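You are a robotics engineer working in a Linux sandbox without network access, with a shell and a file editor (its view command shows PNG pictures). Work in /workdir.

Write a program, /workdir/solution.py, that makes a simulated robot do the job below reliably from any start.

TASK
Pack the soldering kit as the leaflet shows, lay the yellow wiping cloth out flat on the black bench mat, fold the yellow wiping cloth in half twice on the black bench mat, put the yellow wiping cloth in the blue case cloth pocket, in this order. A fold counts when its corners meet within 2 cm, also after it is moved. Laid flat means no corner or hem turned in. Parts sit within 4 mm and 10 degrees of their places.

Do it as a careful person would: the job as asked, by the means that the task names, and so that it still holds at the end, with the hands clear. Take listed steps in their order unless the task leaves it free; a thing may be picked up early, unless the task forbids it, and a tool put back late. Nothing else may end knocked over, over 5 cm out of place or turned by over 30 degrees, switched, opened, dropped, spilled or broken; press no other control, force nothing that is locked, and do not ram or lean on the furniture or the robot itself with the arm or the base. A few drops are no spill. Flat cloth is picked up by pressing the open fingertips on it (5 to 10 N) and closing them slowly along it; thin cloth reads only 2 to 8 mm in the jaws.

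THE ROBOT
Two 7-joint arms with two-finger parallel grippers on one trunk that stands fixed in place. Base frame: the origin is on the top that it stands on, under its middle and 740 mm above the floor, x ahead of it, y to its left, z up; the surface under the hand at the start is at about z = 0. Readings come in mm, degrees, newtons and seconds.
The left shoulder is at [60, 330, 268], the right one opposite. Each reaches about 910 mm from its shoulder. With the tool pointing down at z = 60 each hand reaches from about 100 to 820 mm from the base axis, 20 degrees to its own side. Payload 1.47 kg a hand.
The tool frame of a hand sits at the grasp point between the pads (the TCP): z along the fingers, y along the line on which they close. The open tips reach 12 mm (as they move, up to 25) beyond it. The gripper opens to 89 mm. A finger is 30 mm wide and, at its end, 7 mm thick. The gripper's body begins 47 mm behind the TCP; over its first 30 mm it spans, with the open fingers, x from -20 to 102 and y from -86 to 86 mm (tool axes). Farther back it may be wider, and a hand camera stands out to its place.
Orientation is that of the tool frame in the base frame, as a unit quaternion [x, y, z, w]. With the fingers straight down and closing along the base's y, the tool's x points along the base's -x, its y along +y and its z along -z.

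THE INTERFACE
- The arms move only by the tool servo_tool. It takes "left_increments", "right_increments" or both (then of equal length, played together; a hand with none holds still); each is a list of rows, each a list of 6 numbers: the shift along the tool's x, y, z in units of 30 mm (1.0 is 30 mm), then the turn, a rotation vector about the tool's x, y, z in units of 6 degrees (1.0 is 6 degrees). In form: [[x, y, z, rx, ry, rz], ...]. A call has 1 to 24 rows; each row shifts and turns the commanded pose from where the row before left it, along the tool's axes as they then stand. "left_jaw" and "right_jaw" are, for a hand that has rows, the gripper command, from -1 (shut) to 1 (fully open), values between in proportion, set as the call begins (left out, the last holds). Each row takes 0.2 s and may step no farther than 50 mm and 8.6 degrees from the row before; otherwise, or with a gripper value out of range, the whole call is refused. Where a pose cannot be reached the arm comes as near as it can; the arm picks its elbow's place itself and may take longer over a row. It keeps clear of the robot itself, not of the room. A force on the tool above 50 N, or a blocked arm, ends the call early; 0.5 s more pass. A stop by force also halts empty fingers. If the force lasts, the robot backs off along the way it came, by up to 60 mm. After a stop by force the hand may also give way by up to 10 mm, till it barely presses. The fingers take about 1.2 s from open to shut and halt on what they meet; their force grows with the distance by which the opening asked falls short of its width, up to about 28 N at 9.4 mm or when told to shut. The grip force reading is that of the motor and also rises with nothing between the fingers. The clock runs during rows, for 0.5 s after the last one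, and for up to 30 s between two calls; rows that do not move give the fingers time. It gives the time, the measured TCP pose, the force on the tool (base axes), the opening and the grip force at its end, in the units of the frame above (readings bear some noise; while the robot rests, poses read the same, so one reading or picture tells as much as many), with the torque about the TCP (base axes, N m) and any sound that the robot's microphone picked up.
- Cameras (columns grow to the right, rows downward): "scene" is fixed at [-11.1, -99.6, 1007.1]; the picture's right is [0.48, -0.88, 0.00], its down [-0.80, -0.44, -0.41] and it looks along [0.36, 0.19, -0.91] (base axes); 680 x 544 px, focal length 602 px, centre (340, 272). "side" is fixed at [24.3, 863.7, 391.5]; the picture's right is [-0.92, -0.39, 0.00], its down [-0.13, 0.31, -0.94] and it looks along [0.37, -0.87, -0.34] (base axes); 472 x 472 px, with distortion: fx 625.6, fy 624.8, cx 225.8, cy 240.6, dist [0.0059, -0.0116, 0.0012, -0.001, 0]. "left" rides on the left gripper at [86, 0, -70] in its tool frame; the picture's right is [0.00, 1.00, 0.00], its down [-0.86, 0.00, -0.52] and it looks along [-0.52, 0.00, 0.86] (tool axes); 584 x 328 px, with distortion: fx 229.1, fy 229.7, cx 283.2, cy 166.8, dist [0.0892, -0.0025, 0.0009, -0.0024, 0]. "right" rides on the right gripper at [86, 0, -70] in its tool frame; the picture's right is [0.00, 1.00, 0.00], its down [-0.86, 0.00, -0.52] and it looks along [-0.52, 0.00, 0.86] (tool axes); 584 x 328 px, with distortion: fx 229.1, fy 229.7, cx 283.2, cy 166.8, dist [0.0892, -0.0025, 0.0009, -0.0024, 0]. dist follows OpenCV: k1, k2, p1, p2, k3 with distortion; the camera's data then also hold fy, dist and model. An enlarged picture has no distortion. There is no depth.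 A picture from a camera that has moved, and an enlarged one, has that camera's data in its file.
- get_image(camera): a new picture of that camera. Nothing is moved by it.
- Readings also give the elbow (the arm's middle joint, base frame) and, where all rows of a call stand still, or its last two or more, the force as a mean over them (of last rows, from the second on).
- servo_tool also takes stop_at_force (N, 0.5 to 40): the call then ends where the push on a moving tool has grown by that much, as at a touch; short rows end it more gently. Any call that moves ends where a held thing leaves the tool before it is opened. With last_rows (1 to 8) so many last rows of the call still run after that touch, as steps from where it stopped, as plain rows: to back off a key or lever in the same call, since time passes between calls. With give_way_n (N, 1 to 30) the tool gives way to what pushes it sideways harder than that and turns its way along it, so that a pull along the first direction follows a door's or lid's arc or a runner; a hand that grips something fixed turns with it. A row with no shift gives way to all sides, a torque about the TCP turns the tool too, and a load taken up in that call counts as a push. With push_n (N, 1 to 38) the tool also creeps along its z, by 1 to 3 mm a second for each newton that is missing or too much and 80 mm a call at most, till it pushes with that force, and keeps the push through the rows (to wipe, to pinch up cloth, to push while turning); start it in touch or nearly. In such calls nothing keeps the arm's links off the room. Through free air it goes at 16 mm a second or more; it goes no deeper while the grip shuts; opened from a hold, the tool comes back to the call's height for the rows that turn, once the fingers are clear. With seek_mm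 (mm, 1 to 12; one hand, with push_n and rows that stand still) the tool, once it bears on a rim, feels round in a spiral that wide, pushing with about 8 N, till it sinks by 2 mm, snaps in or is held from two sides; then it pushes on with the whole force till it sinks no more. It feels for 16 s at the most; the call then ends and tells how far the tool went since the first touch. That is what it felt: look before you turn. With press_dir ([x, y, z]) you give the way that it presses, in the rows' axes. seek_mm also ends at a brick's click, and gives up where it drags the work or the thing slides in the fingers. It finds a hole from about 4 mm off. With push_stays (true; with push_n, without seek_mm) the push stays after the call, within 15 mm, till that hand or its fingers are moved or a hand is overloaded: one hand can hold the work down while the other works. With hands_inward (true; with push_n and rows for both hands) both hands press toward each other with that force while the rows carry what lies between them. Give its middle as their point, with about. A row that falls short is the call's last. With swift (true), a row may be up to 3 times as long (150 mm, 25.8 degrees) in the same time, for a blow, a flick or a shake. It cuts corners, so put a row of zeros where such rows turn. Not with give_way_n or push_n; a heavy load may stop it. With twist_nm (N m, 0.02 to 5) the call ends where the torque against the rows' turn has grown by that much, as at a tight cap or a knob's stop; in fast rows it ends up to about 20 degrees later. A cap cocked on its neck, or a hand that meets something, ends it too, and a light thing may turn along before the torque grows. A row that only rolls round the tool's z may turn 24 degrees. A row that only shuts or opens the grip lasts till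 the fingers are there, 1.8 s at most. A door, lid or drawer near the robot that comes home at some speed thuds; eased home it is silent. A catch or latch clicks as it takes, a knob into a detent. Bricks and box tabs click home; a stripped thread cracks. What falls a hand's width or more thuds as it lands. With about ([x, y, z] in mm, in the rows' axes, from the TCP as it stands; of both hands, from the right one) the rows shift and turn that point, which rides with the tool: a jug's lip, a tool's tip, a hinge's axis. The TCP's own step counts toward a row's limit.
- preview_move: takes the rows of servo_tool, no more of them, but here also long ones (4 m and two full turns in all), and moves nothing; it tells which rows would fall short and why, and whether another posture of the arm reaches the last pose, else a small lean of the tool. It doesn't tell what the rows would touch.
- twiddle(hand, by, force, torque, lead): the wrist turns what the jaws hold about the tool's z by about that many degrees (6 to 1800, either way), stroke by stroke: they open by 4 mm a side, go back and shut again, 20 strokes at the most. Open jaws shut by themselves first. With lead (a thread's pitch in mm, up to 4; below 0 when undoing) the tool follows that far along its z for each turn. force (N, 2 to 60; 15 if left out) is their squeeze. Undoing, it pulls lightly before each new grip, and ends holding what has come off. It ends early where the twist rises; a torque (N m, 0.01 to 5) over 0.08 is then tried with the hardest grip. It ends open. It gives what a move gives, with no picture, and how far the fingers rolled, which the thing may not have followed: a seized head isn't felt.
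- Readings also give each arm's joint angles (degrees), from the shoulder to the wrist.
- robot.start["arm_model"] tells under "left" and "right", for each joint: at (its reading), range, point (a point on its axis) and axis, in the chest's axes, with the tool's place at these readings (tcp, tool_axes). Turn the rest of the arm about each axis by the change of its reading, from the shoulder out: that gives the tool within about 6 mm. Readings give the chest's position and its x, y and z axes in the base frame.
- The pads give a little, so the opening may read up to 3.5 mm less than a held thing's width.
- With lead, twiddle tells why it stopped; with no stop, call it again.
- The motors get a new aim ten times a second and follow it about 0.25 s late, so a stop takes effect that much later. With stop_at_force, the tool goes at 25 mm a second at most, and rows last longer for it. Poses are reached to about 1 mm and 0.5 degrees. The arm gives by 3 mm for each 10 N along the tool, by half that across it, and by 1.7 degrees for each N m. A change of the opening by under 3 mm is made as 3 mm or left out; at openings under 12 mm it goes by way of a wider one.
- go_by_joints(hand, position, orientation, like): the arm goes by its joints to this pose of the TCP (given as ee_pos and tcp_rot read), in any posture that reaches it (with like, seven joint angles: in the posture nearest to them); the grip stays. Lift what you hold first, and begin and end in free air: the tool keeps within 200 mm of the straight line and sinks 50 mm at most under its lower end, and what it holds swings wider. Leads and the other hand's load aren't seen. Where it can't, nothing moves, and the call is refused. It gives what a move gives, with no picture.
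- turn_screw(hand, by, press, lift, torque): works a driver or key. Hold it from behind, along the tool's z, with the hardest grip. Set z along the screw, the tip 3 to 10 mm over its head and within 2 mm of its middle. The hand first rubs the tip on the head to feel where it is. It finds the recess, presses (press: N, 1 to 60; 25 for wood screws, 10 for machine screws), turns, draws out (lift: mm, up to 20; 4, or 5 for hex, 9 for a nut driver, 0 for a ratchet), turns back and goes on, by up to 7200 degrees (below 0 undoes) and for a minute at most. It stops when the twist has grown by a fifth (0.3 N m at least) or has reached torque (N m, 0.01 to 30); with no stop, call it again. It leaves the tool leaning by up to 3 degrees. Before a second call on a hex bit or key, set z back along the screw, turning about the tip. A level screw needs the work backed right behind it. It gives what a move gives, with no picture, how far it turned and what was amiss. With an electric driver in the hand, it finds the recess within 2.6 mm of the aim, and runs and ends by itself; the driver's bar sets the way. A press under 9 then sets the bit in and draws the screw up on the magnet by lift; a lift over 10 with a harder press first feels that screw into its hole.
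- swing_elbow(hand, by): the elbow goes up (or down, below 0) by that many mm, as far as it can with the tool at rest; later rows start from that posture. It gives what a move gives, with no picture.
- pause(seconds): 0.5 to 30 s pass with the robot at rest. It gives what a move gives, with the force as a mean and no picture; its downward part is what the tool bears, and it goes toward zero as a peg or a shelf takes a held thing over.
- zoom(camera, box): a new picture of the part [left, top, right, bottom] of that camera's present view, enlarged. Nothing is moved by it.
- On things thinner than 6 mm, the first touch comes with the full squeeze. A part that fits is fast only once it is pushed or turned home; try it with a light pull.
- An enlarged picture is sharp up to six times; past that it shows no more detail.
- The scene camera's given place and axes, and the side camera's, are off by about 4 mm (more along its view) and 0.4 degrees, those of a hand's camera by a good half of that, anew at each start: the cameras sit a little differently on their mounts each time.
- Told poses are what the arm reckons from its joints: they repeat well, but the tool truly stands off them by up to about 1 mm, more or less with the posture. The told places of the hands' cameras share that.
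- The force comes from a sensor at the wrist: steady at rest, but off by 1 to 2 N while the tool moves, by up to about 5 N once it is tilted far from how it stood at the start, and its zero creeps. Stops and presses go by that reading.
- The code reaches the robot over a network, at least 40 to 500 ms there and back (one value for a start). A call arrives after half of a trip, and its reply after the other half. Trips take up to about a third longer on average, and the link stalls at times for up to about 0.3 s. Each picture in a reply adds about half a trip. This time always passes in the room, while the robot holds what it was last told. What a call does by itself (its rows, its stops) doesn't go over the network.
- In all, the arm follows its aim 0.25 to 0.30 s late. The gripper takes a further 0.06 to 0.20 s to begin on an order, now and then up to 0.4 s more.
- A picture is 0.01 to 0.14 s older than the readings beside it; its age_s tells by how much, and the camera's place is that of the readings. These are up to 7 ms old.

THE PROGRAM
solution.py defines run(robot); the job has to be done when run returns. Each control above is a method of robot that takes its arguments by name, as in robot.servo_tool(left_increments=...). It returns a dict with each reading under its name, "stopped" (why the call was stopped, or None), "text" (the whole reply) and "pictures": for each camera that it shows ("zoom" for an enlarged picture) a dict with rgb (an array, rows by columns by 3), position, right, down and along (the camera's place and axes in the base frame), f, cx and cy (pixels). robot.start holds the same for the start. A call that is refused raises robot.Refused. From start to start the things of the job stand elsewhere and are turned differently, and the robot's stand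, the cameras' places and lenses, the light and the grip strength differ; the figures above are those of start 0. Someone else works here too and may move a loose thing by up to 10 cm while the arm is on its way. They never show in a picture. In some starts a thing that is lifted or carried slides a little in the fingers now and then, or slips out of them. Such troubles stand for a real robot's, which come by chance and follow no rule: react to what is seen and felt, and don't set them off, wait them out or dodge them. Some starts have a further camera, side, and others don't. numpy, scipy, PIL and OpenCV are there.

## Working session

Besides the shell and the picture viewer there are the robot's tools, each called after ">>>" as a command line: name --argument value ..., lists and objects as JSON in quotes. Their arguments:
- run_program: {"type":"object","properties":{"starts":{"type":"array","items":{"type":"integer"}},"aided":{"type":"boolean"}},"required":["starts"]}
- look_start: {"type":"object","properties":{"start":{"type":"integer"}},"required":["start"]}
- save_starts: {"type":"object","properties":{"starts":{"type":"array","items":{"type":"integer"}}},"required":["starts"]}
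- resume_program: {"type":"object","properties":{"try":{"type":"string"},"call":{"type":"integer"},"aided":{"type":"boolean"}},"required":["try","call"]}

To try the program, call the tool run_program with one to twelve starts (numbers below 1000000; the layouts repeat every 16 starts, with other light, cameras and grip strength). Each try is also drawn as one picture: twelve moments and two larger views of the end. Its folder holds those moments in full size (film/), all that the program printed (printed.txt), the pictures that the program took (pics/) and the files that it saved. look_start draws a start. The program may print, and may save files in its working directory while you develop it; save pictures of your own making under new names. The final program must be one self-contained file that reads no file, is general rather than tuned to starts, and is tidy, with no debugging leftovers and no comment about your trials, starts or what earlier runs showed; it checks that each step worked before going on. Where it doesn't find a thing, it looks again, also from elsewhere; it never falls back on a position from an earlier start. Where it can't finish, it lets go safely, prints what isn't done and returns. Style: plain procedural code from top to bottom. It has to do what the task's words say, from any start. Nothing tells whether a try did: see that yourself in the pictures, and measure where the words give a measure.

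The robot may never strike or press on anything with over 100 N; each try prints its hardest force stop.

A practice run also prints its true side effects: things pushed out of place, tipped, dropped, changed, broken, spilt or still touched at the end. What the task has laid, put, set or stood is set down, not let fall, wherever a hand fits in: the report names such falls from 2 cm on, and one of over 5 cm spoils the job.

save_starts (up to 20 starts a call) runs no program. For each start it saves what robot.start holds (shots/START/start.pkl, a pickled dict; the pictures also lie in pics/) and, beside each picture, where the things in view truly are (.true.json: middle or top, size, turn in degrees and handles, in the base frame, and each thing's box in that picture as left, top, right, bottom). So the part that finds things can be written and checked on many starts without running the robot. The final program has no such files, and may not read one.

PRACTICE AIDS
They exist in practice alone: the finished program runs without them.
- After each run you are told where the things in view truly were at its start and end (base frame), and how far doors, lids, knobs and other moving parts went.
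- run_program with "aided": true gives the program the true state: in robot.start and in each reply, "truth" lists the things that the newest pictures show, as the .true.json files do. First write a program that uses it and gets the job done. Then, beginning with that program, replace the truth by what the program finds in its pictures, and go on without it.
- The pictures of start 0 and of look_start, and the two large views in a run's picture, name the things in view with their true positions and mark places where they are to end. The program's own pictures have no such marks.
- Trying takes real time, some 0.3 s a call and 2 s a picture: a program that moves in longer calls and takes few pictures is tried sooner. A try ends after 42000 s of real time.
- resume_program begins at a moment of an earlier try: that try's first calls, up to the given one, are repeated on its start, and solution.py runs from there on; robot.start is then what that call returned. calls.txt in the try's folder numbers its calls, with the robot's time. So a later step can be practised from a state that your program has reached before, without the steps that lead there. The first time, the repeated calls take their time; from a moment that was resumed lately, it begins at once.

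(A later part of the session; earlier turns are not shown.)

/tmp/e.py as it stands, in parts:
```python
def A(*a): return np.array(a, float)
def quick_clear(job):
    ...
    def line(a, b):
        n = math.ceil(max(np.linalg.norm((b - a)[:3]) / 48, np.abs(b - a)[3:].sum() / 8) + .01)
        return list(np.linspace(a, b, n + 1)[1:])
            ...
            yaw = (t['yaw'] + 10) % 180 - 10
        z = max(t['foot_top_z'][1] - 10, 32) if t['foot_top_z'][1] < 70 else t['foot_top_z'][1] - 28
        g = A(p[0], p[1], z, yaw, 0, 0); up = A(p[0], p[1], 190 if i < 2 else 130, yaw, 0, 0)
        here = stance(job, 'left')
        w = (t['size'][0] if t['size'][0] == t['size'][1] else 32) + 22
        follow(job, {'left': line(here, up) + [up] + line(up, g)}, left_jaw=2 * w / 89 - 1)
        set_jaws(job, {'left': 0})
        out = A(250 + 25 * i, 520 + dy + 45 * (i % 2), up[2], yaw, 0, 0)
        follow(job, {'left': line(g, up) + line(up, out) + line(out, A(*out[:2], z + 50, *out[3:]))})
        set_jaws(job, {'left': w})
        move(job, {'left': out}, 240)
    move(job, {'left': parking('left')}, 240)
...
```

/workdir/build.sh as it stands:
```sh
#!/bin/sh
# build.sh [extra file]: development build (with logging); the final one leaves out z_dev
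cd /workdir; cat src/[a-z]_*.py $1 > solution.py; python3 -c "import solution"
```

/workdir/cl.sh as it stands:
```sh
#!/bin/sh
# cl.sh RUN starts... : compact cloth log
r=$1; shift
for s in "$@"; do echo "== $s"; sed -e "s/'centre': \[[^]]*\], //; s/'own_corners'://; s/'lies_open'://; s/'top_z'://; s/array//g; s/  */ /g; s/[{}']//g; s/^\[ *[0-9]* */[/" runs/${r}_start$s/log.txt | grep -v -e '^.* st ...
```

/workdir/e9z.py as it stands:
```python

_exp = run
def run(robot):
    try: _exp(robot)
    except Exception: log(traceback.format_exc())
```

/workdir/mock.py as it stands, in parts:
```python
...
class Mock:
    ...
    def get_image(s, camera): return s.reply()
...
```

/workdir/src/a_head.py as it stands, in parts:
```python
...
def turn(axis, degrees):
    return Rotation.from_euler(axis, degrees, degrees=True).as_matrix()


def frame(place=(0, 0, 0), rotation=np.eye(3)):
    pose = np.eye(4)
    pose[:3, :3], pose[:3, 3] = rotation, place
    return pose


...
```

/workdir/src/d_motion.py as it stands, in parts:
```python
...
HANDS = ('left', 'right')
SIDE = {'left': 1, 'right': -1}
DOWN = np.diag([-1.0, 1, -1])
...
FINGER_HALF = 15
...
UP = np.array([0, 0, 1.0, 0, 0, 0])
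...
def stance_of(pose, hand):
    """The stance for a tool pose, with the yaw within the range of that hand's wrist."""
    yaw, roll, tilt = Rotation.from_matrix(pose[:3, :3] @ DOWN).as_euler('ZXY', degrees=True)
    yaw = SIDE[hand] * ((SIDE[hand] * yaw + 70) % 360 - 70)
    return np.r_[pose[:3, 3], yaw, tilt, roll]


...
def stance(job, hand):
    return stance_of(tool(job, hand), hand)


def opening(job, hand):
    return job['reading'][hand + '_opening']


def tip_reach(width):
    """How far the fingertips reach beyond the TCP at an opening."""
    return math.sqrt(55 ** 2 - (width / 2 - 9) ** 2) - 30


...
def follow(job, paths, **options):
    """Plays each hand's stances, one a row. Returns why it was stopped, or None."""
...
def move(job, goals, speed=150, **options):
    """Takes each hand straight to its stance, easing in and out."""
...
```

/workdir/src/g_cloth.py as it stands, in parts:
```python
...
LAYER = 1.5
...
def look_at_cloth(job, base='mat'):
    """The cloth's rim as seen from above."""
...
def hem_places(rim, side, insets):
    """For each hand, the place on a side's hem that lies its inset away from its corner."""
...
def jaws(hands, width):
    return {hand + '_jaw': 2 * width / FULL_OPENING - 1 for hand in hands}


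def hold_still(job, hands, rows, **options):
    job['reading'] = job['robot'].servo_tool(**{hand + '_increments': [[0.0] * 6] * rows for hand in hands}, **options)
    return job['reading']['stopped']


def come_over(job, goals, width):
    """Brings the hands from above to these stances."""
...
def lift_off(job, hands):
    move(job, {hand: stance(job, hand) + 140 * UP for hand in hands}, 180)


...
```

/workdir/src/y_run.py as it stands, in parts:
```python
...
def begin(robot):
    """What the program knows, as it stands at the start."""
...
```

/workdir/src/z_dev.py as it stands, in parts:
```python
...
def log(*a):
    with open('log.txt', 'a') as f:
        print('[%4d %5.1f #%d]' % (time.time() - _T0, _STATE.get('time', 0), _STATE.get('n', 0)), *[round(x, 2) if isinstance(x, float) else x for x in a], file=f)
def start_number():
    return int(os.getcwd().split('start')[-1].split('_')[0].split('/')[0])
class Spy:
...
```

>>> run_program --starts '[0,2,3,5,8,11,12,15]' --aided true

```text
start 0: the program ran to its end; ended at 322 s after 142 calls; force stops 1, the hardest at 50 N; side effects: none; picture: runs/030_start0/film.png
truly, at the start (base frame, mm): orange gas can middle [416.0, -84.0, 55.0], turned -84.0 degrees; heat gel bottle middle [418.0, 152.0, 40.0], turned -45.0 degrees; red fitting brush middle [262.0, 80.0, 13.0], turned -93.0 degrees; blue fitting brush middle [235.0, 25.0, 13.0], turned -85.0 degrees; small flux tin middle [388.0, 42.0, 18.0], turned 101.0 degrees; green solder reel middle [335.0, 143.0, 23.0], turned 116.0 degrees; red tape spool middle [408.0, -26.0, 14.0], turned -177.0 degrees; brown abrasive block middle [288.0, -53.0, 15.0], turned -81.0 degrees; small olive box middle [221.0, 145.0, 16.0],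 turned 37.0 degrees; yellow wiping cloth middle [309.0, -221.0, 6.0], its own corners [[175.0, -148.0, 3.0], [168.0, -327.0, 1.0], [441.0, -354.0, 1.0], [446.0, -119.0, 4.0]], 64% lying open; black bench mat top [322.0, 0.0, 2.0], turned 90.0 degrees; blue case cloth pocket top [431.0, 330.0, 4.0], turned 90.0 degrees; soldering kit leaflet middle [595.0, -10.0, 133.0], turned -90.0 degrees; yellow pipe tail middle [363.0, -386.0, 49.0], turned 90.0 degrees; blue pipe tail middle [311.0, -386.0, 49.0], turned 90.0 degrees; blue soldering case middle [345.0, 330.0, 19.0], turned -90.0 degrees
truly, at the end (base frame, mm): orange gas can middle [247.0, 527.0, 53.0], turned -84.0 degrees; heat gel bottle middle [271.0, 565.0, 38.0], turned -53.0 degrees; red fitting brush middle [409.0, 566.0, 43.0], turned -93.0 degrees; blue fitting brush middle [455.0, 520.0, 23.0], turned -78.0 degrees; small flux tin middle [315.0, 572.0, 16.0], turned 101.0 degrees; green solder reel middle [300.0, 519.0, 21.0], turned 110.0 degrees; red tape spool middle [418.0, 516.0, 12.0], turned 147.0 degrees; brown abrasive block middle [389.0, 575.0, 16.0], turned -20.0 degrees; small olive box middle [351.0, 524.0, 31.0], turned 31.0 degrees; yellow wiping cloth middle [361.0, -128.0, 7.0], its own corners [[231.0, -119.0, 26.0], [226.0, -181.0, 3.0], [502.0, -169.0, 1.0], [473.0, -169.0, 12.0]], 39% lying open; black bench mat top [322.0, 0.0, 2.0], turned 90.0 degrees; blue case cloth pocket top [431.0, 330.0, 4.0], turned 90.0 degrees; soldering kit leaflet middle [602.0, -9.0, 133.0], turned -89.0 degrees; yellow pipe tail middle [363.0, -386.0, 49.0], turned 90.0 degrees; blue pipe tail middle [311.0, -386.0, 49.0], turned 90.0 degrees; white pipe liner middle [363.0, -434.0, 17.0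], turned 90.0 degrees

start 2: the program ran to its end; ended at 273 s after 124 calls; force stops 5, the hardest at 50 N; side effects: sk cloth is still touched; picture: runs/030_start2/film.png
truly, at the start (base frame, mm): orange gas can middle [353.0, -46.0, 55.0], turned 63.0 degrees; heat gel bottle middle [300.0, 157.0, 40.0], turned 151.0 degrees; red fitting brush middle [269.0, 68.0, 13.0], turned -103.0 degrees; blue fitting brush middle [240.0, -13.0, 13.0], turned -92.0 degrees; small flux tin middle [386.0, 68.0, 18.0], turned -91.0 degrees; green solder reel middle [393.0, 159.0, 23.0], turned 167.0 degrees; red tape spool middle [424.0, -3.0, 14.0], turned -36.0 degrees; brown abrasive block middle [174.0, -62.0, 15.0], turned -7.0 degrees; small olive box middle [197.0, 145.0, 16.0], turned -27.0 degrees; yellow wiping cloth middle [309.0, -221.0, 6.0], its own corners [[175.0, -148.0, 3.0], [168.0, -327.0, 1.0], [441.0, -354.0, 1.0], [446.0, -119.0, 4.0]], 64% lying open; black bench mat top [322.0, 0.0, 2.0], turned 90.0 degrees; blue case cloth pocket top [431.0, 330.0, 4.0], turned 90.0 degrees; soldering kit leaflet middle [595.0, -10.0, 133.0], turned -90.0 degrees; yellow pipe tail middle [363.0, -386.0, 49.0], turned 90.0 degrees; blue pipe tail middle [311.0, -386.0, 49.0], turned 90.0 degrees; red pipe tail middle [259.0, -386.0, 49.0], turned 90.0 degrees
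truly, at the end (base frame, mm): orange gas can middle [356.0, -49.0, 55.0], turned 70.0 degrees; heat gel bottle middle [297.0, 623.0, 17.0], turned 142.0 degrees; red fitting brush middle [417.0, 591.0, 11.0], turned -113.0 degrees; blue fitting brush middle [440.0, 522.0, 51.0], turned -103.0 degrees; small flux tin middle [322.0, 564.0, 16.0], turned -88.0 degrees; green solder reel middle [312.0, 514.0, 21.0], turned 167.0 degrees; red tape spool middle [448.0, 519.0, 20.0], turned 129.0 degrees; brown abrasive block middle [381.0, 556.0, 29.0], turned -18.0 degrees; small olive box middle [368.0, 509.0, 28.0], turned -110.0 degrees; yellow wiping cloth middle [310.0, -208.0, 20.0], its own corners [[180.0, -147.0, 26.0], [167.0, -328.0, 1.0], [440.0, -354.0, 1.0], [446.0, -97.0, 27.0]], 67% lying open; black bench mat top [322.0, 0.0, 2.0], turned 90.0 degrees; blue case cloth pocket top [431.0, 330.0, 4.0], turned 90.0 degrees; soldering kit leaflet middle [595.0, -10.0, 133.0], turned -90.0 degrees; green pipe tail middle [207.0, -386.0, 49.0], turned 90.0 degrees; red pipe tail middle [259.0, -386.0, 49.0], turned 90.0 degrees; blue pipe tail middle [311.0, -386.0, 49.0], turned 90.0 degrees

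start 3: the program ran to its end; ended at 12 s after 7 calls; force stops 0; side effects: none; picture: runs/030_start3/film.png
truly, at the start (base frame, mm): orange gas can middle [390.0, 126.0, 55.0], turned 40.0 degrees; heat gel bottle middle [376.0, 191.0, 40.0], turned 178.0 degrees; red fitting brush middle [274.0, 161.0, 13.0], turned -105.0 degrees; blue fitting brush middle [270.0, 102.0, 13.0], turned -94.0 degrees; small flux tin middle [361.0, 23.0, 18.0], turned -59.0 degrees; green solder reel middle [417.0, 265.0, 23.0], turned 90.0 degrees; red tape spool middle [172.0, 187.0, 14.0], turned -177.0 degrees; brown abrasive block middle [213.0, 31.0, 15.0], turned -50.0 degrees; small olive box middle [217.0, 251.0, 16.0], turned -154.0 degrees; yellow wiping cloth middle [257.0, -123.0, 10.0], its own corners [[124.0, -45.0, 1.0], [117.0, -227.0, 1.0], [390.0, -250.0, 1.0], [392.0, -16.0, 3.0]], 64% lying open; black bench mat top [322.0, 100.0, 2.0], turned 90.0 degrees; blue case cloth pocket top [431.0, 430.0, 4.0], turned 90.0 degrees; soldering kit leaflet middle [595.0, 90.0, 133.0], turned -90.0 degrees; blue soldering case middle [345.0, 430.0, 19.0], turned -90.0 degrees; yellow pipe tail middle [363.0, -286.0, 49.0], turned 90.0 degrees; blue pipe tail middle [311.0, -286.0, 49.0], turned 90.0 degrees
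truly, at the end (base frame, mm): orange gas can middle [390.0, 126.0, 55.0], turned 40.0 degrees; heat gel bottle middle [376.0, 191.0, 40.0], turned 178.0 degrees; red fitting brush middle [274.0, 161.0, 13.0], turned -105.0 degrees; blue fitting brush middle [270.0, 102.0, 13.0], turned -94.0 degrees; small flux tin middle [361.0, 23.0, 18.0], turned -59.0 degrees; green solder reel middle [417.0, 265.0, 23.0], turned 90.0 degrees; red tape spool middle [172.0, 187.0, 14.0], turned -177.0 degrees; brown abrasive block middle [213.0, 31.0, 15.0], turned -50.0 degrees; small olive box middle [217.0, 251.0, 16.0], turned -154.0 degrees; yellow wiping cloth middle [257.0, -123.0, 10.0], its own corners [[124.0, -45.0, 1.0], [117.0, -227.0, 1.0], [390.0, -250.0, 1.0], [392.0, -16.0, 3.0]], 64% lying open; black bench mat top [322.0, 100.0, 2.0], turned 90.0 degrees; blue case cloth pocket top [431.0, 430.0, 4.0], turned 90.0 degrees; soldering kit leaflet middle [595.0, 90.0, 133.0], turned -90.0 degrees; blue soldering case middle [345.0, 430.0, 19.0], turned -90.0 degrees; manifold leaflet middle [509.0, -570.0, 133.0], turned -90.0 degrees; yellow valve handle middle [188.0, -610.0, 10.0], turned -99.0 degrees

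start 5: the program ran to its end; ended at 292 s after 122 calls; force stops 7, the hardest at 63 N; side effects: sk cloth is still touched; picture: runs/030_start5/film.png
truly, at the start (base frame, mm): orange gas can middle [145.0, -132.0, 54.0], turned -35.0 degrees; heat gel bottle middle [379.0, -120.0, 40.0], turned -20.0 degrees; red fitting brush middle [277.0, -82.0, 13.0], turned -87.0 degrees; blue fitting brush middle [264.0, -140.0, 13.0], turned -88.0 degrees; small flux tin middle [361.0, -231.0, 18.0], turned -56.0 degrees; green solder reel middle [396.0, -11.0, 23.0], turned 60.0 degrees; red tape spool middle [308.0, -7.0, 14.0], turned 142.0 degrees; brown abrasive block middle [266.0, -235.0, 15.0], turned 95.0 degrees; small olive box middle [193.0, 25.0, 16.0], turned -14.0 degrees; yellow wiping cloth middle [297.0, -385.0, 9.0], its own corners [[164.0, -305.0, 3.0], [154.0, -486.0, 1.0], [426.0, -516.0, 1.0], [434.0, -282.0, 3.0]], 64% lying open; black bench mat top [323.0, -150.0, 2.0], turned 90.0 degrees; blue case cloth pocket top [431.0, 180.0, 4.0], turned 90.0 degrees; yellow pipe tail middle [363.0, -536.0, 49.0], turned 90.0 degrees; blue pipe tail middle [311.0, -536.0, 49.0], turned 90.0 degrees; soldering kit leaflet middle [595.0, -160.0, 133.0], turned -90.0 degrees; white pipe liner middle [363.0, -584.0, 17.0], turned 90.0 degrees
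truly, at the end (base frame, mm): orange gas can middle [280.0, 443.0, 20.0], turned -46.0 degrees; heat gel bottle middle [224.0, 471.0, 17.0], turned 47.0 degrees; red fitting brush middle [414.0, 387.0, 11.0], turned -63.0 degrees; blue fitting brush middle [426.0, 345.0, 11.0], turned 97.0 degrees; small flux tin middle [366.0, -234.0, 18.0], turned -54.0 degrees; green solder reel middle [335.0, 320.0, 23.0], turned 54.0 degrees; red tape spool middle [392.0, 311.0, 12.0], turned 130.0 degrees; brown abrasive block middle [364.0, 417.0, 13.0], turned 163.0 degrees; small olive box middle [337.0, 389.0, 16.0], turned -12.0 degrees; yellow wiping cloth middle [299.0, -361.0, 7.0], its own corners [[179.0, -215.0, 20.0], [154.0, -487.0, 1.0], [427.0, -516.0, 1.0], [422.0, -265.0, 27.0]], 80% lying open; black bench mat top [323.0, -150.0, 2.0], turned 90.0 degrees; soldering kit leaflet middle [595.0, -160.0, 133.0], turned -90.0 degrees; yellow pipe tail middle [363.0, -536.0, 49.0], turned 90.0 degrees; blue pipe tail middle [311.0, -536.0, 49.0], turned 90.0 degrees; red pipe tail middle [259.0, -536.0, 49.0], turned 90.0 degrees; green pipe tail middle [207.0, -536.0, 49.0], turned 90.0 degrees

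start 8: the program ran to its end; ended at 68 s after 27 calls; force stops 0; side effects: none; picture: runs/030_start8/film.png
truly, at the start (base frame, mm): orange gas can middle [393.0, 209.0, 55.0], turned 156.0 degrees; heat gel bottle middle [258.0, 232.0, 40.0], turned -124.0 degrees; red fitting brush middle [275.0, 175.0, 13.0], turned -90.0 degrees; blue fitting brush middle [278.0, 135.0, 13.0], turned -90.0 degrees; small flux tin middle [440.0, 27.0, 18.0], turned -74.0 degrees; green solder reel middle [411.0, 129.0, 23.0], turned -109.0 degrees; red tape spool middle [297.0, 6.0, 14.0], turned -52.0 degrees; brown abrasive block middle [185.0, 56.0, 15.0], turned 13.0 degrees; small olive box middle [153.0, 169.0, 16.0], turned -138.0 degrees; yellow wiping cloth middle [262.0, -131.0, 9.0], its own corners [[128.0, -57.0, 1.0], [123.0, -239.0, 1.0], [396.0, -259.0, 1.0], [395.0, -24.0, 3.0]], 63% lying open; black bench mat top [322.0, 100.0, 2.0], turned 90.0 degrees; blue case cloth pocket top [431.0, 430.0, 4.0], turned 90.0 degrees; blue soldering case middle [345.0, 430.0, 19.0], turned -90.0 degrees; soldering kit leaflet middle [595.0, 90.0, 133.0], turned -90.0 degrees; yellow pipe tail middle [363.0, -286.0, 49.0], turned 90.0 degrees; blue pipe tail middle [311.0, -286.0, 49.0], turned 90.0 degrees
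truly, at the end (base frame, mm): orange gas can middle [254.0, 613.0, 53.0], turned 159.0 degrees; heat gel bottle middle [274.0, 663.0, 38.0], turned -125.0 degrees; red fitting brush middle [275.0, 175.0, 13.0], turned -90.0 degrees; blue fitting brush middle [278.0, 135.0, 13.0], turned -90.0 degrees; small flux tin middle [351.0, 664.0, 16.0], turned -38.0 degrees; green solder reel middle [306.0, 618.0, 21.0], turned -116.0 degrees; red tape spool middle [297.0, 6.0, 14.0], turned -52.0 degrees; brown abrasive block middle [185.0, 56.0, 15.0], turned 13.0 degrees; small olive box middle [153.0, 169.0, 16.0], turned -138.0 degrees; yellow wiping cloth middle [262.0, -131.0, 9.0], its own corners [[128.0, -57.0, 1.0], [123.0, -239.0, 1.0], [396.0, -259.0, 1.0], [395.0, -24.0, 3.0]], 63% lying open; black bench mat top [322.0, 100.0, 2.0], turned 90.0 degrees; blue case cloth pocket top [431.0, 430.0, 4.0], turned 90.0 degrees; blue soldering case middle [345.0, 430.0, 19.0], turned -90.0 degrees; manifold leaflet middle [509.0, -570.0, 133.0], turned -90.0 degrees; yellow valve handle middle [188.0, -610.0, 10.0], turned -99.0 degrees; new cartridge middle [205.0, 765.0, 30.0], turned 90.0 degrees

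start 11: the program ran to its end; ended at 80 s after 32 calls; force stops 0; side effects: none; picture: runs/030_start11/film.png
truly, at the start (base frame, mm): orange gas can middle [417.0, -236.0, 55.0], turned -126.0 degrees; heat gel bottle middle [177.0, -150.0, 40.0], turned 168.0 degrees; red fitting brush middle [275.0, -120.0, 13.0], turned -89.0 degrees; blue fitting brush middle [278.0, -178.0, 13.0], turned -83.0 degrees; small flux tin middle [385.0, -163.0, 18.0], turned 90.0 degrees; green solder reel middle [430.0, -90.0, 23.0], turned 159.0 degrees; red tape spool middle [346.0, -257.0, 14.0], turned 71.0 degrees; brown abrasive block middle [208.0, -238.0, 15.0], turned 170.0 degrees; small olive box middle [268.0, -49.0, 16.0], turned -135.0 degrees; yellow wiping cloth middle [309.0, -421.0, 6.0], its own corners [[175.0, -348.0, 3.0], [167.0, -527.0, 1.0], [441.0, -554.0, 1.0], [446.0, -320.0, 4.0]], 64% lying open; black bench mat top [322.0, -200.0, 2.0], turned 90.0 degrees; blue case cloth pocket top [431.0, 130.0, 4.0], turned 90.0 degrees; yellow pipe tail middle [363.0, -586.0, 49.0], turned 90.0 degrees; soldering kit leaflet middle [595.0, -210.0, 133.0], turned -90.0 degrees; blue pipe tail middle [311.0, -586.0, 49.0], turned 90.0 degrees; red pipe tail middle [259.0, -586.0, 49.0], turned 90.0 degrees
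truly, at the end (base frame, mm): orange gas can middle [248.0, 330.0, 53.0], turned -129.0 degrees; heat gel bottle middle [275.0, 364.0, 38.0], turned 167.0 degrees; red fitting brush middle [275.0, -120.0, 13.0], turned -89.0 degrees; blue fitting brush middle [278.0, -178.0, 13.0], turned -83.0 degrees; small flux tin middle [325.0, 386.0, 16.0], turned 83.0 degrees; green solder reel middle [308.0, 318.0, 21.0], turned 161.0 degrees; red tape spool middle [346.0, -257.0, 14.0], turned 71.0 degrees; brown abrasive block middle [208.0, -238.0, 15.0], turned 170.0 degrees; small olive box middle [371.0, 335.0, 28.0], turned 113.0 degrees; yellow wiping cloth middle [309.0, -421.0, 6.0], its own corners [[175.0, -348.0, 3.0], [167.0, -527.0, 1.0], [441.0, -554.0, 1.0], [446.0, -320.0, 4.0]], 64% lying open; black bench mat top [322.0, -200.0, 2.0], turned 90.0 degrees; blue case cloth pocket top [431.0, 130.0, 4.0], turned 90.0 degrees; blue pipe tail middle [311.0, -586.0, 49.0], turned 90.0 degrees; yellow pipe tail middle [363.0, -586.0, 49.0], turned 90.0 degrees; red pipe tail middle [259.0, -586.0, 49.0], turned 90.0 degrees; green pipe tail middle [207.0, -586.0, 49.0], turned 90.0 degrees

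start 12: the program ran to its end; ended at 169 s after 77 calls; force stops 4, the hardest at 73 N; side effects: mf tail yellow tipped; mf tail blue tipped; mf tail yellow was pushed out of place; sk cloth is still touched; picture: runs/030_start12/film.png
truly, at the start (base frame, mm): orange gas can middle [455.0, -57.0, 55.0], turned 147.0 degrees; heat gel bottle middle [426.0, 22.0, 40.0], turned 18.0 degrees; red fitting brush middle [281.0, 63.0, 13.0], turned -71.0 degrees; blue fitting brush middle [280.0, 0.0, 13.0], turned -90.0 degrees; small flux tin middle [353.0, -80.0, 18.0], turned 10.0 degrees; green solder reel middle [382.0, 130.0, 23.0], turned -97.0 degrees; red tape spool middle [153.0, -70.0, 14.0], turned 13.0 degrees; brown abrasive block middle [244.0, -71.0, 15.0], turned 41.0 degrees; small olive box middle [214.0, 135.0, 16.0], turned -163.0 degrees; yellow wiping cloth middle [309.0, -221.0, 6.0], its own corners [[175.0, -148.0, 3.0], [168.0, -327.0, 1.0], [441.0, -354.0, 1.0], [446.0, -119.0, 4.0]], 64% lying open; black bench mat top [322.0, 0.0, 2.0], turned 90.0 degrees; blue case cloth pocket top [431.0, 330.0, 4.0], turned 90.0 degrees; yellow pipe tail middle [363.0, -386.0, 49.0], turned 90.0 degrees; blue pipe tail middle [311.0, -386.0, 49.0], turned 90.0 degrees; soldering kit leaflet middle [595.0, -10.0, 133.0], turned -90.0 degrees; red pipe tail middle [259.0, -386.0, 49.0], turned 90.0 degrees
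truly, at the end (base frame, mm): orange gas can middle [249.0, 523.0, 53.0], turned 154.0 degrees; heat gel bottle middle [277.0, 566.0, 38.0], turned 28.0 degrees; red fitting brush middle [442.0, 554.0, 11.0], turned -72.0 degrees; blue fitting brush middle [434.0, 518.0, 43.0], turned -89.0 degrees; small flux tin middle [321.0, 571.0, 16.0], turned 10.0 degrees; green solder reel middle [299.0, 522.0, 21.0], turned -95.0 degrees; red tape spool middle [388.0, 575.0, 12.0], turned 15.0 degrees; brown abrasive block middle [420.0, 490.0, 16.0], turned 33.0 degrees; small olive box middle [352.0, 529.0, 30.0], turned -155.0 degrees; yellow wiping cloth middle [373.0, -470.0, 24.0], its own corners [[440.0, -346.0, 10.0], [381.0, -519.0, 1.0], [387.0, -369.0, 24.0], [352.0, -548.0, 7.0]], 24% lying open; black bench mat top [322.0, 0.0, 2.0], turned 90.0 degrees; blue case cloth pocket top [431.0, 330.0, 4.0], turned 90.0 degrees; yellow pipe tail middle [350.0, -411.0, 40.0], turned 91.0 degrees; blue pipe tail middle [322.0, -424.0, 22.0], turned 29.0 degrees; red pipe tail middle [254.0, -400.0, 48.0], turned 90.0 degrees; green pipe tail middle [207.0, -386.0, 49.0], turned 90.0 degrees

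start 15: the program ran to its end; ended at 312 s after 147 calls; force stops 3, the hardest at 50 N; side effects: none; picture: runs/030_start15/film.png
truly, at the start (base frame, mm): orange gas can middle [439.0, -145.0, 55.0], turned 21.0 degrees; heat gel bottle middle [458.0, 14.0, 40.0], turned 153.0 degrees; red fitting brush middle [272.0, -26.0, 13.0], turned -97.0 degrees; blue fitting brush middle [237.0, -79.0, 13.0], turned -85.0 degrees; small flux tin middle [353.0, -159.0, 18.0], turned -89.0 degrees; green solder reel middle [388.0, -37.0, 23.0], turned -59.0 degrees; red tape spool middle [203.0, 37.0, 14.0], turned -10.0 degrees; brown abrasive block middle [301.0, 50.0, 15.0], turned -175.0 degrees; small olive box middle [260.0, -192.0, 16.0], turned -12.0 degrees; yellow wiping cloth middle [309.0, -321.0, 6.0], its own corners [[175.0, -248.0, 3.0], [168.0, -427.0, 1.0], [441.0, -454.0, 1.0], [446.0, -219.0, 4.0]], 64% lying open; black bench mat top [323.0, -100.0, 2.0], turned 90.0 degrees; blue case cloth pocket top [431.0, 230.0, 4.0], turned 90.0 degrees; yellow pipe tail middle [363.0, -486.0, 49.0], turned 90.0 degrees; soldering kit leaflet middle [595.0, -110.0, 133.0], turned -90.0 degrees; blue pipe tail middle [311.0, -486.0, 49.0], turned 90.0 degrees; blue soldering case middle [345.0, 230.0, 19.0], turned -90.0 degrees
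truly, at the end (base frame, mm): orange gas can middle [249.0, 424.0, 53.0], turned 29.0 degrees; heat gel bottle middle [274.0, 463.0, 38.0], turned 159.0 degrees; red fitting brush middle [414.0, 479.0, 11.0], turned -94.0 degrees; blue fitting brush middle [422.0, 416.0, 27.0], turned -87.0 degrees; small flux tin middle [315.0, 482.0, 25.0], turned -104.0 degrees; green solder reel middle [304.0, 425.0, 21.0], turned -61.0 degrees; red tape spool middle [432.0, 363.0, 12.0], turned 76.0 degrees; brown abrasive block middle [385.0, 453.0, 13.0], turned 169.0 degrees; small olive box middle [355.0, 419.0, 14.0], turned -11.0 degrees; yellow wiping cloth middle [358.0, -199.0, 5.0], its own corners [[222.0, -296.0, 11.0], [219.0, -272.0, 3.0], [497.0, -267.0, 3.0], [480.0, -265.0, 23.0]], 51% lying open; black bench mat top [323.0, -100.0, 2.0], turned 90.0 degrees; blue case cloth pocket top [431.0, 230.0, 4.0], turned 90.0 degrees; soldering kit leaflet middle [604.0, -110.0, 133.0], turned -90.0 degrees; yellow pipe tail middle [363.0, -486.0, 49.0], turned 90.0 degrees; blue pipe tail middle [311.0, -486.0, 49.0], turned 90.0 degrees; red pipe tail middle [259.0, -486.0, 49.0], turned 90.0 degrees
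```

```bash
cd /workdir; W=230 ./cl.sh 030 0 15 | sed 's/np.float64//g'
```

```text
== 0
[0.0 #0] sweep: 0, push: 1, wipe: 5, W4: 56
[3.3 #4] calibrate scene 0.95 [ 2.2 -1.6 1.6]
[131.9 #52] cloth [[176, -146], [168, -324], [438, -352], [448, -120]] area 0.626
[131.9 #52] true [[175, -148, 3], [168, -327, 1], [441, -354, 1], [446, -119, 4]] 31.0 0.64
[131.9 #52] lengths [178.2 271.4 232.2 273.2] left: (314.0), right: (-156.0), near: (-13.0), far: (29.0)
[145.7 #57] pressed False [([ 0.5, -0.6, 4.2]), ([-0.4, 1. , 4.7])] [[-2.5, 2.6, 7.0], [0.5, -2.2, 5.9]]
[148.3 #58] dragged left stopped in row 9 (right hand): the force on the tool passed its limit at 50 N (the readings are from after the stop); the commanded pose is now the measured one [([ -13. , -208. , 3.8]), ([ -11.1, -220.9, 
[162.5 #67] cloth [[194, -98], [168, -324], [436, -360], [456, -40]] area 0.818
[162.5 #67] true [[191, -126, 3], [167, -327, 1], [440, -363, 1], [454, -38, 4]] 29.0 0.83
[162.5 #67] lengths [227.5 270.4 320.6 268.3] left: (266.0), right: (-156.0), near: (5.0), far: (31.0)
[174.8 #72] pressed False [([ 0.6, -0.8, 3.6]), ([-0.3, -0.1, 5.1])] [[-2.9, 1.9, 6.6], [0.1, 0.0, 1.6]]
[180.5 #73] dragged left None [([ 3.2, -2.1, 3.3]), ([-1.4, 0.7, 2.5])] [[-0.7, -3.9, 5.0], [0.7, -3.2, 4.5]]
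[194.8 #81] cloth [[236, 28], [240, -206], [496, -186], [464, 152]] area 0.807
[194.8 #81] true [[239, -11, 3], [241, -209, 2], [499, -184, 1], [462, 153, 5]] 27.0 0.84
[194.8 #81] lengths [234. 256.8 339.5 259.5] left: (140.0), right: (-18.0), near: (51.0), far: (3.0)
[206.2 #86] pressed False [([-0. , -0.4, 3.5]), ([-0.1, 0.2, 8.1])] [[-4.3, 1.5, 9.1], [0.0, 0.3, 4.5]]
[210.0 #87] dragged left None [([ 0.7, -3.2, 3.8]), ([-0.4, -0.8, 2.4])] [[-0.5, -3.0, 3.9], [0.9, -4.1, 5.2]]
[224.3 #95] cloth [[226, 54], [228, -188], [496, -178], [466, 158]] area 0.832
[224.3 #95] true [[236, -1, 3], [229, -192, 3], [500, -178, 1], [463, 159, 5]] 27.0 0.86
[224.3 #95] lengths [242. 268.2 337.3 261.6] left: (114.0), right: (-10.0), near: (39.0), far: (1.0)
[235.8 #100] pressed False [([ 0.4, -0.5, 3.6]), ([-1.2, 0. , 4.8])] [[-1.9, 0.7, 6.2], [0.7, 0.7, 1.0]]
[238.9 #101] dragged left None [([ 0.8, -3.7, 3.5]), ([-1.7, 0.5, 2.6])] [[-1.9, -4.1, 6.1], [1.1, -2.7, 4.1]]
[253.1 #109] cloth [[230, 60], [224, -182], [496, -174], [466, 162]] area 0.831
[253.1 #109] true [[236, 2, 3], [226, -184, 3], [500, -175, 1], [464, 162, 5]] 25.0 0.85
[253.1 #109] lengths [242.1 272.1 337.3 257.1] left: (108.0), right: (-6.0), near: (41.0), far: (1.0)
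[265.0 #114] pressed False [(([26.1, 2.6, 0.1, -1.1]), [-6.6, 1.4, 14.2]), (([30. , 2.4, 12. , -1. ]), [-1.2, -1.7, 10.9])]
[272.1 #118] pinched False [(3.2, 7.0), (6.7, 25.2)] [(2.9, 24.8), (6.1, 22.6)]
[272.1 #119] true [[234, 5, 3], [226, -181, 3], [500, -173, 1], [464, 124, 19]] 35.0 0.81
[277.2 #120] over None [(2.9, ([ 1. , -0.4, 0.5])), (6.1, ([ 1.5, 0. , -0.6]))]
[277.2 #121] true [[227, -111, 28], [226, -181, 3], [500, -169, 1], [493, -137, 19]] 34.0 0.39
[280.3 #122] wiped None [[-0.4, -0.3, 0.2], [0.2, 0.2, 0.6]]
[297.6 #131] cloth [[226, -60], [224, -180], [504, -186], [494, -42]] area 0.384
[297.6 #131] true [[230, -119, 26], [226, -181, 3], [500, -169, 2], [488, -157, 15]] 29.0 0.39
[309.8 #134] OFF 150 None left: ([ 1.8, 4.7, -0.8, 0.4, -1.2, 0.1]), right: ([-0.6, -5.2, -1.9, -0.5, -0.8, 0.4])
[311.7 #135] OFF 25 None left: ([ 1.1, 5.6, 0. , 0. , -0.6, 0.2]), right: ([-0.6, -5.4, -1.3, -0.1, -0.7, -0.3])
[312.9 #136] OFF 0 None left: ([ 0.7, 6. , 18.4, -0.2, -1.3, 0.3]), right: ([ 0.9, -3.7, 19. , -0.3, -0.8, -2.3])
[314.4 #137] pressed False [(([ 50.7, 271. , -1.7, -2.4]), [-5.0, 18.7, 7.8]), (([ 51.9, -269.2, -0.6, 0.7]), [-5.7, -17.6, 8.9])]
[317.8 #139] pinched False [(0.0, 22.8), (3.2, 28.2)] [(0.0, 23.1), (3.2, 27.4)]
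[317.8 #140] true [[231, -119, 26], [226, -181, 3], [502, -169, 1], [472, -158, 26]] 44.0 0.39
== 15
[0.0 #0] sweep: 1, push: 1, wipe: 5, W4: 66
[3.6 #4] calibrate scene 0.99 [-2.8 -3.9 -3.3]
[129.3 #51] rewinding right [-77.1, -22.0, 25.9, 112.8, 9.4, 87.5, 156.6]
[136.5 #54] cloth [[174, -246], [168, -424], [436, -452], [448, -220]] area 0.626
[136.5 #54] true [[175, -248, 3], [168, -427, 1], [441, -454, 1], [446, -219, 4]] 31.0 0.64
[136.5 #54] lengths [178.1 269.5 232.3 275.2] left: (314.0), right: (-156.0), near: (-16.0), far: (32.0)
[144.9 #56] OFF 150 stopped in row 22 (left hand): the arm was blocked (arm near the other arm); the commanded pose is now the measured one left: ([-6.4, 25.4, 3.1, 0.8, 0.5, 0.7]), right: ([ 3.5, -11.1, 7.6, -0.9, -0.8, -0.2])
[150.5 #61] true [[172, -259, 3], [168, -427, 1], [441, -454, 1], [445, -220, 4]] 32.0 0.63
[152.7 #62] pressed False [([ 0.3, -0.9, 4. ]), ([-3.2, -0.2, 3.5])] [[-2.3, 2.4, 6.7], [1.5, -2.4, 7.5]]
[156.9 #63] dragged left stopped in row 18 (right hand): the force on the tool passed its limit at 50 N (the readings are from after the stop); the commanded pose is now the measured one [([ -6.3, -103.1, 3.8]), ([ -9.9, -114.7, 2
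[170.1 #71] cloth [[192, -106], [240, -388], [506, -362], [460, -34]] area 0.922
[170.1 #71] true [[191, -108, 3], [242, -393, 1], [511, -363, 1], [459, -34, 5]] 29.0 0.95
[170.1 #71] lengths [286.1 267.3 331.2 277.5] left: (174.0), right: (-94.0), near: (50.0), far: (8.0)
[180.8 #78] true [[191, -108, 3], [242, -393, 1], [511, -363, 1], [459, -34, 5]] 35.0 0.95
[182.9 #79] pressed False [([ 0.5, -0.5, 3.3]), ([-0.3, 0.7, 2.9])] [[-2.3, 2.6, 5.9], [0.5, -0.2, 2.8]]
[187.5 #80] dragged left None [([ 1.1, -3.9, 3.3]), ([-1.2, -1.2, 1.9])] [[-0.6, -4.1, 5.5], [-0.2, -5.3, 6.3]]
[199.9 #88] cloth [[202, -24], [274, -318], [516, -280], [466, 64]] area 0.908
[199.9 #88] true [[202, -26, 3], [277, -324, 1], [495, -272, 1], [465, 64, 6]] 34.0 0.92
[199.9 #88] lengths [302.7 245. 347.6 278.3] left: (92.0), right: (-12.0), near: (84.0), far: (2.0)
[209.8 #93] pressed False [([ 0.4, -0.4, 3. ]), ([-0.8, 0.6, 3.5])] [[-3.5, 2.5, 8.3], [-0.6, -0.7, 3.7]]
[212.3 #94] dragged left None [([-0.1, -2.6, 3.6]), ([-1.8, 0.8, 2. ])] [[-1.7, -1.9, 3.7], [-0.4, -3.3, 5.0]]
[224.9 #102] cloth [[200, 2], [274, -318], [516, -280], [468, 62]] area 0.932
[224.9 #102] true [[201, 2, 3], [276, -323, 1], [495, -272, 1], [466, 64, 5]] 34.0 0.95
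[224.9 #102] lengths [328.4 245. 345.4 274.6] left: (66.0), right: (-12.0), near: (84.0), far: (0.0)
[235.3 #107] pressed True [([ 0.3, -0.6, 3.9]), ([-0.2, -0. , 2.7])] [[0.3, 0.1, 2.1], [-0.2, -0.2, 1.6]]
[237.8 #108] dragged near None [([ 1.7, -2.9, 3.5]), ([-2.1, 0.1, 0.9])] [[0.4, -3.7, 4.4], [-0.7, -1.1, 1.5]]
[250.9 #115] cloth [[196, 62], [220, -272], [496, -266], [470, 62]] area 0.964
[250.9 #115] true [[196, 61, 3], [221, -274, 3], [497, -267, 3], [470, 61, 4]] 18.0 0.98
[250.9 #115] lengths [334.9 276.1 329. 274. ] left: (6.0), right: (2.0), near: (30.0), far: (-2.0)
[261.6 #120] pressed False [(([25.9, 4.4, 0. , -1.3]), [-2.8, 1.2, 10.1]), (([28.9, 4.1, 11.9, -0.6]), [-1.3, -1.7, 11.4])]
[264.7 #122] pinched False [(2.4, 24.4), (2.4, 27.8)] [(2.4, 28.2), (2.4, 28.4)]
[264.7 #123] true [[197, 24, 14], [219, -272, 3], [497, -267, 3], [463, 33, 6]] 28.0 0.92
[269.4 #124] over None [(2.4, ([ 1.5, -0.4, 0.4])), (2.4, ([-0.9, -0. , 1. ]))]
[269.4 #125] true [[215, -235, 18], [219, -272, 3], [497, -267, 3], [485, -220, 7]] 30.0 0.49
[272.2 #126] wiped None [[-0.1, 0.2, 0.2], [-0.2, -0.1, 0.0]]
[286.6 #134] cloth [[216, -120], [224, -296], [496, -268], [504, -114]] area 0.506
[286.6 #134] true [[222, -296, 11], [219, -272, 3], [497, -267, 3], [483, -259, 31]] 31.0 0.52
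[301.0 #139] OFF 0 stopped in row 2 (right hand): the force on the tool passed its limit at 50 N (the readings are from after the stop) (hand on the other arm); the commanded pose is now the measured one left: ([-1.4, -2.9, 11.8, 
[302.3 #140] pressed False [(([ 41.8, 273.3, -1.9, -0.2]), [-1.7, -0.2, 3.3]), (([ 38.7, -266.7, -0.8, -0. ]), [-4.0, -1.3, 5.5])]
[308.0 #144] pinched False [(0.0, 22.5), (1.9, 11.6)] [(0.0, 22.8), (1.6, 28.4)]
[308.0 #145] true [[222, -296, 11], [219, -272, 3], [497, -267, 3], [464, -256, 36]] 36.0 0.51
```

```bash
cd /workdir; W=330 ./cl.sh 030 12 5 | sed 's/np.float64//g' | head -42; for s in 3 8; do tail -3 runs/030_start$s/log.txt; done
```

```text
== 12
[0.0 #0] sweep: 1, push: 0, wipe: 3, W4: 56
[3.0 #4] calibrate scene 0.99 [-2.4 -0.8 0.8]
[124.7 #52] cloth [[176, -146], [168, -324], [436, -352], [446, -118]] area 0.622
[124.7 #52] true [[175, -148, 3], [168, -327, 1], [441, -354, 1], [446, -119, 4]] 31.0 0.64
[124.7 #52] lengths [178.2 269.5 234.2 271.4] left: (314.0), right: (-156.0), near: (-13.0), far: (31.0)
[137.7 #59] true [[176, -178, 3], [168, -327, 1], [441, -354, 1], [444, -120, 4]] 32.0 0.61
[141.3 #60] dragged left stopped in row 11 (right hand): the force on the tool passed its limit at 50 N (the readings are from after the stop); the commanded pose is now the measured one [([ -16. , -211.8, 1.8]), ([ -8.6, -247.4, 0.6])] [[-0.5, 0.5, 0.9], [0.5, -1.2, 3.3]]
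[154.9 #69] cloth [[356, -364], [320, -496], [404, -490], [392, -376]] area 0.097
[154.9 #69] true [[307, -611, 333], [355, -580, 15], [391, -376, 1], [293, -649, 112]] 342.0 0.18
[154.9 #69] lengths [136.8 84.2 114.6 37.9] left: (544.0), right: (-322.0), near: (167.0), far: (75.0)
[162.4 #71] OFF 150 stopped in row 24 (right hand): the force on the tool passed its limit at 73 N (the readings are from after the stop) (hand on the other arm); the commanded pose is now the measured one left: ([ 5.4, 68.4, 3.4, 1.5, -0.3, -0.7]), right: ([ 4. , -38.7, 9.1, -4.5, 0.9, 1.6])
[163.9 #72] OFF 25 stopped in row 4 (right hand): the force on the tool passed its limit at 68 N (the readings are from after the stop) (hand on the other arm); the commanded pose is now the measured one left: ([13.4, 61.7, 65.8, 1.3, -0.4, -1.4]), right: ([ 9.2, -45.7, 76.4, -5.6, 1.3, 2.5])
[165.7 #73] OFF 0 stopped in row 5 (left hand): the force on the tool passed its limit at 62 N (the readings are from after the stop) (hand on the other arm); the commanded pose is now the measured one left: ([16.7, 52.2, 50. , 0.7, -1. , -3.8]), right: ([ 11.3, -51. , 54.3, -6.2, 1.5, 3.8])
[167.8 #76] true [[440, -346, 10], [381, -519, 1], [387, -369, 24], [352, -548, 7]] 76.0 0.24
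[167.8 #77] Traceback (most recent call last):
 File "solution.py", line 1489, in run
 try: _exp(robot)
 ~~~~^^^^^^^
 File "solution.py", line 1485, in run
 fold_and_stow(job)
 ~~~~~~~~~~~~~^^^^^
 File "solution.py", line 1371, in fold_and_stow
 rim = lay_flat(job)
 File "solution.py", line 1291, in lay_flat
 drag_side(job, rim, max(lacks, key=lacks.get), targets)
 ~~~~~~~~~^^^^^^^^^^^^^^^^^^^^^^^^^^^^^^^^^^^^^^^^^^^^^^
 File "solution.py", line 1275, in drag_side
 stopped = follow(job, hand: np.vstack([path[0] + 2 * UP, path[0], path[0], path[1:]]) for hand, path in paths.items())
 File "solution.py", line 553, in follow
 job[reading] = job[robot].servo_tool(**calls, **options)
 ~~~~~~~~~~~~~~~~~~~~~~~^^^^^^^^^^^^^^^^^^^^
 File "solution.py", line 1423, in call
 r = getattr(self.robot, name)(**k)
 ~~~~~~~~~~~~^^
Refused: row 1 steps farther than a row can; nothing moved

== 5
Refused: row 1 steps farther than a row can; nothing moved

Refused: row 1 steps farther than a row can; nothing moved
```

```bash
cd /workdir
cat > e11.py <<'E'
def tips(hand, place, height, yaw, width=0, lean=(0, 0)):
    rotation = Rotation.from_rotvec([-lean[1], lean[0], 0], degrees=True).as_matrix() @ turn('z', yaw) @ DOWN
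    above = FINGER_HALF * abs(rotation[2, 0]) + (width / 2 + 7) * abs(rotation[2, 1])
    return stance_of(frame(np.r_[place, height + above] - rotation[:, 2] * tip_reach(width), rotation), hand)
def sweep(job, ways, counts, **k):
    first = {h: stance(job, h) for h in ways[0]}
    ways = [first] + ways
    s = follow(job, {h: np.vstack([np.linspace(a[h], b[h], n + 1)[1:] for a, b, n in zip(ways, ways[1:], counts)]) for h in first}, **k)
    off = {h: stance(job, h) - ways[-1][h] for h in first}
    if s or max(np.abs(o).max() for o in off.values()) > 4: log('OFF', s, off)
def drag1(job, hand, a, b, yaw, W=20):
    come_over(job, {hand: tips(hand, a, 8, yaw, W)}, W)
    hold_still(job, [hand], 4, push_n=5)
    s = follow(job, {hand: stance(job, hand) + np.outer(np.arange(1, 11) / 10, np.r_[b - a, 0, 0, 0, 0])}, push_n=5)
    log('drag', s)
    lift_off(job, [hand])
def pinch2(job, places, inward, yaws, layers, width, out=3):
    slant = -inward * math.degrees(math.atan((LAYER * layers - .4) / (width + 7)))
    come_over(job, {hand: tips(hand, place + (width / 2 - out) * inward, 4 + 2 * layers, yaws[hand], width, slant) for hand, place in places.items()}, width)
    stopped = hold_still(job, places, 3, push_n=8)
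    steps = np.outer([1, 2, 3], np.r_[inward * (width / 2 - 3) / 3, 0, 0, 0, 0])
    stopped = follow(job, {hand: stance(job, hand) + steps for hand in places}, push_n=8, **jaws(places, 0)) or stopped
    weak = [hand for hand in places if job['reading'][hand + '_grasp_force'] < 12]
    if weak:
        hold_still(job, weak, 1, **jaws(weak, max(opening(job, hand) for hand in weak) + 4))
        hold_still(job, weak, 1, **jaws(weak, 0))
    move(job, {hand: stance(job, hand) + 14 * UP for hand in places}, 60)
    log('  pinched', width, bool(stopped), len(weak), [(opening(job, hand), job['reading'][hand + '_grasp_force']) for hand in places])
    return [hand for hand in places if opening(job, hand) < 1.2]
def tr(job, camera):
    r = job['robot'].get_image(camera=camera)
    for t in r.get('truth') or []:
        if t['name'] == 'yellow wiping cloth': return np.array(t['own_corners']), t['top_z'], t['lies_open']
    return np.zeros((4, 3)), 0, 0
def near_two(c, x):
    n = c[np.argsort(c[:, 0])[:2]]; n = n[np.argsort(-n[:, 1])]
    return [(int(x - p[0]), int(p[2])) for p in n]
RELEASES = {'stay': ([], []), 'low': ([(34, 5)], [4]), 'arc': ([(10, 6), (20, 12), (30, 20), (45, 24)], [1] * 4), 'flick': ([(0, 6), (55, 6)], [1, 2]), 'mid': ([(6, 11), (55, 11)], [1, 5])}
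def flip_lay(job, rim, W, inset, release, leans):
    m = job['mat'][:3, 3]; yaws = {'left': 90, 'right': -90}; back = A(-1, 0)
    places = hem_places(rim, 'far', dict(left=inset, right=inset))
    failed = pinch2(job, places, back, yaws, 1, W)
    G = {h: W - 6 for h in HANDS}
    if failed:
        c = tr(job, 'left')[0]; f = c[np.argsort(c[:, 0])[2:]]; f = f[np.argsort(-f[:, 1])]
        for h in failed: G[h] = 38
        if pinch2(job, {h: A(max(f[HANDS.index(h), 0], places[h][0] - 25), places[h][1]) for h in failed}, back, yaws, 1, 44): return False
    half = np.linalg.norm(places['left'] - places['right']) / 2 - 1
    y0 = (places['left'][1] + places['right'][1]) / 2
    H = 278 - (W - 6)
    def both(x, z, y=m[1], share=0, width=0): return {h: tips(h, A(x + G[h] - (W - 6) - width / 2 * math.cos(math.radians(leans[h])), y + SIDE[h] * half), z, yaws[h], width, (leans[h] * share, 0)) for h in HANDS}
    X0 = m[0] + 152
    sweep(job, [both(390, 110, y0), both(410, H + 35, (y0 + m[1]) / 2), both(X0 - 10, H + 35), both(X0, H + 25), both(X0, H + 20)], (4, 7, 5, 2, 2))
    x = X0 - H - 6
    sweep(job, [both(X0 - 6, H - 3), both(X0 - H + 50, 48, share=.9), both(x, 13, share=1)], (2, 12, 5))
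    a = tr(job, 'left')[0]
    sweep(job, [both(x, 7.5, share=1, width=48)] * 2, (3, 1), **jaws(HANDS, 48))
    b = tr(job, 'left')[0]
    ways, counts = RELEASES[release]
    if ways: sweep(job, [both(x - s, 3.5 + h, share=1, width=48) for s, h in ways], counts)
    lift_off(job, HANDS)
    c, top, share = tr(job, 'left')
    log('RESULT W', W, 'inset', inset, release, 'held', near_two(a, x), 'open', near_two(b, x), 'end', near_two(c, x), 'far', (c[np.argsort(c[:, 0])[2:]][:, ::2] - [X0, 0]).astype(int).tolist(), top, share)
    return True
def run(robot):
    n = start_number(); k = n // 16
    W, inset = {0: 44, 12: 36, 15: 30}[n % 16], (17, 45, 17, 32)[k]
    job = begin(Spy(robot))
    quick_clear(job)
    leans = dict(left=24, right=8) if n % 16 != 15 else dict(left=8, right=24)
    rim = look_at_cloth(job)
    a = hem_places(rim, 'left', dict(left=24, right=24))['left'] - [0, 12]
    drag1(job, 'left', a, a + [0, 105], 90)
    order = list(RELEASES); order = order[k:] + order[:k]
    for release in order + order[:1]:
        rim = look_at_cloth(job)
        if not flip_lay(job, rim, W, inset, release, leans): break
    look_at_cloth(job)
E
python3 - <<'E'
s=open('/workdir/qc.py').read()
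s=s.replace("        follow(job, {'left': line(g, up) + line(up, out)","        follow(job, {'left': line(stance(job, 'left'), up) + line(up, out)")
open('/workdir/qc.py','w').write(s)
E
cat qc.py e11.py e9z.py > /tmp/e.py; ./build.sh /tmp/e.py; python3 mock.py 0 31 44; grep -c Trace /tmp/mock/x_start{0,31,44}/log.txt; grep -A8 Trace /tmp/mock/x_start0/log.txt; grep RESULT /tmp/mock/x_start0/log.txt | head -2
```

```text
0 ok, sim 312
31 ok, sim 327
44 ok, sim 316
/tmp/mock/x_start0/log.txt:0
/tmp/mock/x_start31/log.txt:0
/tmp/mock/x_start44/log.txt:0
[   5 134.2 #78] RESULT W 44 inset 17 stay held [(53, 3), (60, 1)] open [(53, 3), (60, 1)] end [(53, 3), (60, 1)] far [[-33, 1], [-28, 4]] 31.0 0.64
[   5 168.3 #101] RESULT W 44 inset 17 low held [(53, 3), (60, 1)] open [(53, 3), (60, 1)] end [(53, 3), (60, 1)] far [[-33, 1], [-28, 4]] 31.0 0.64
```

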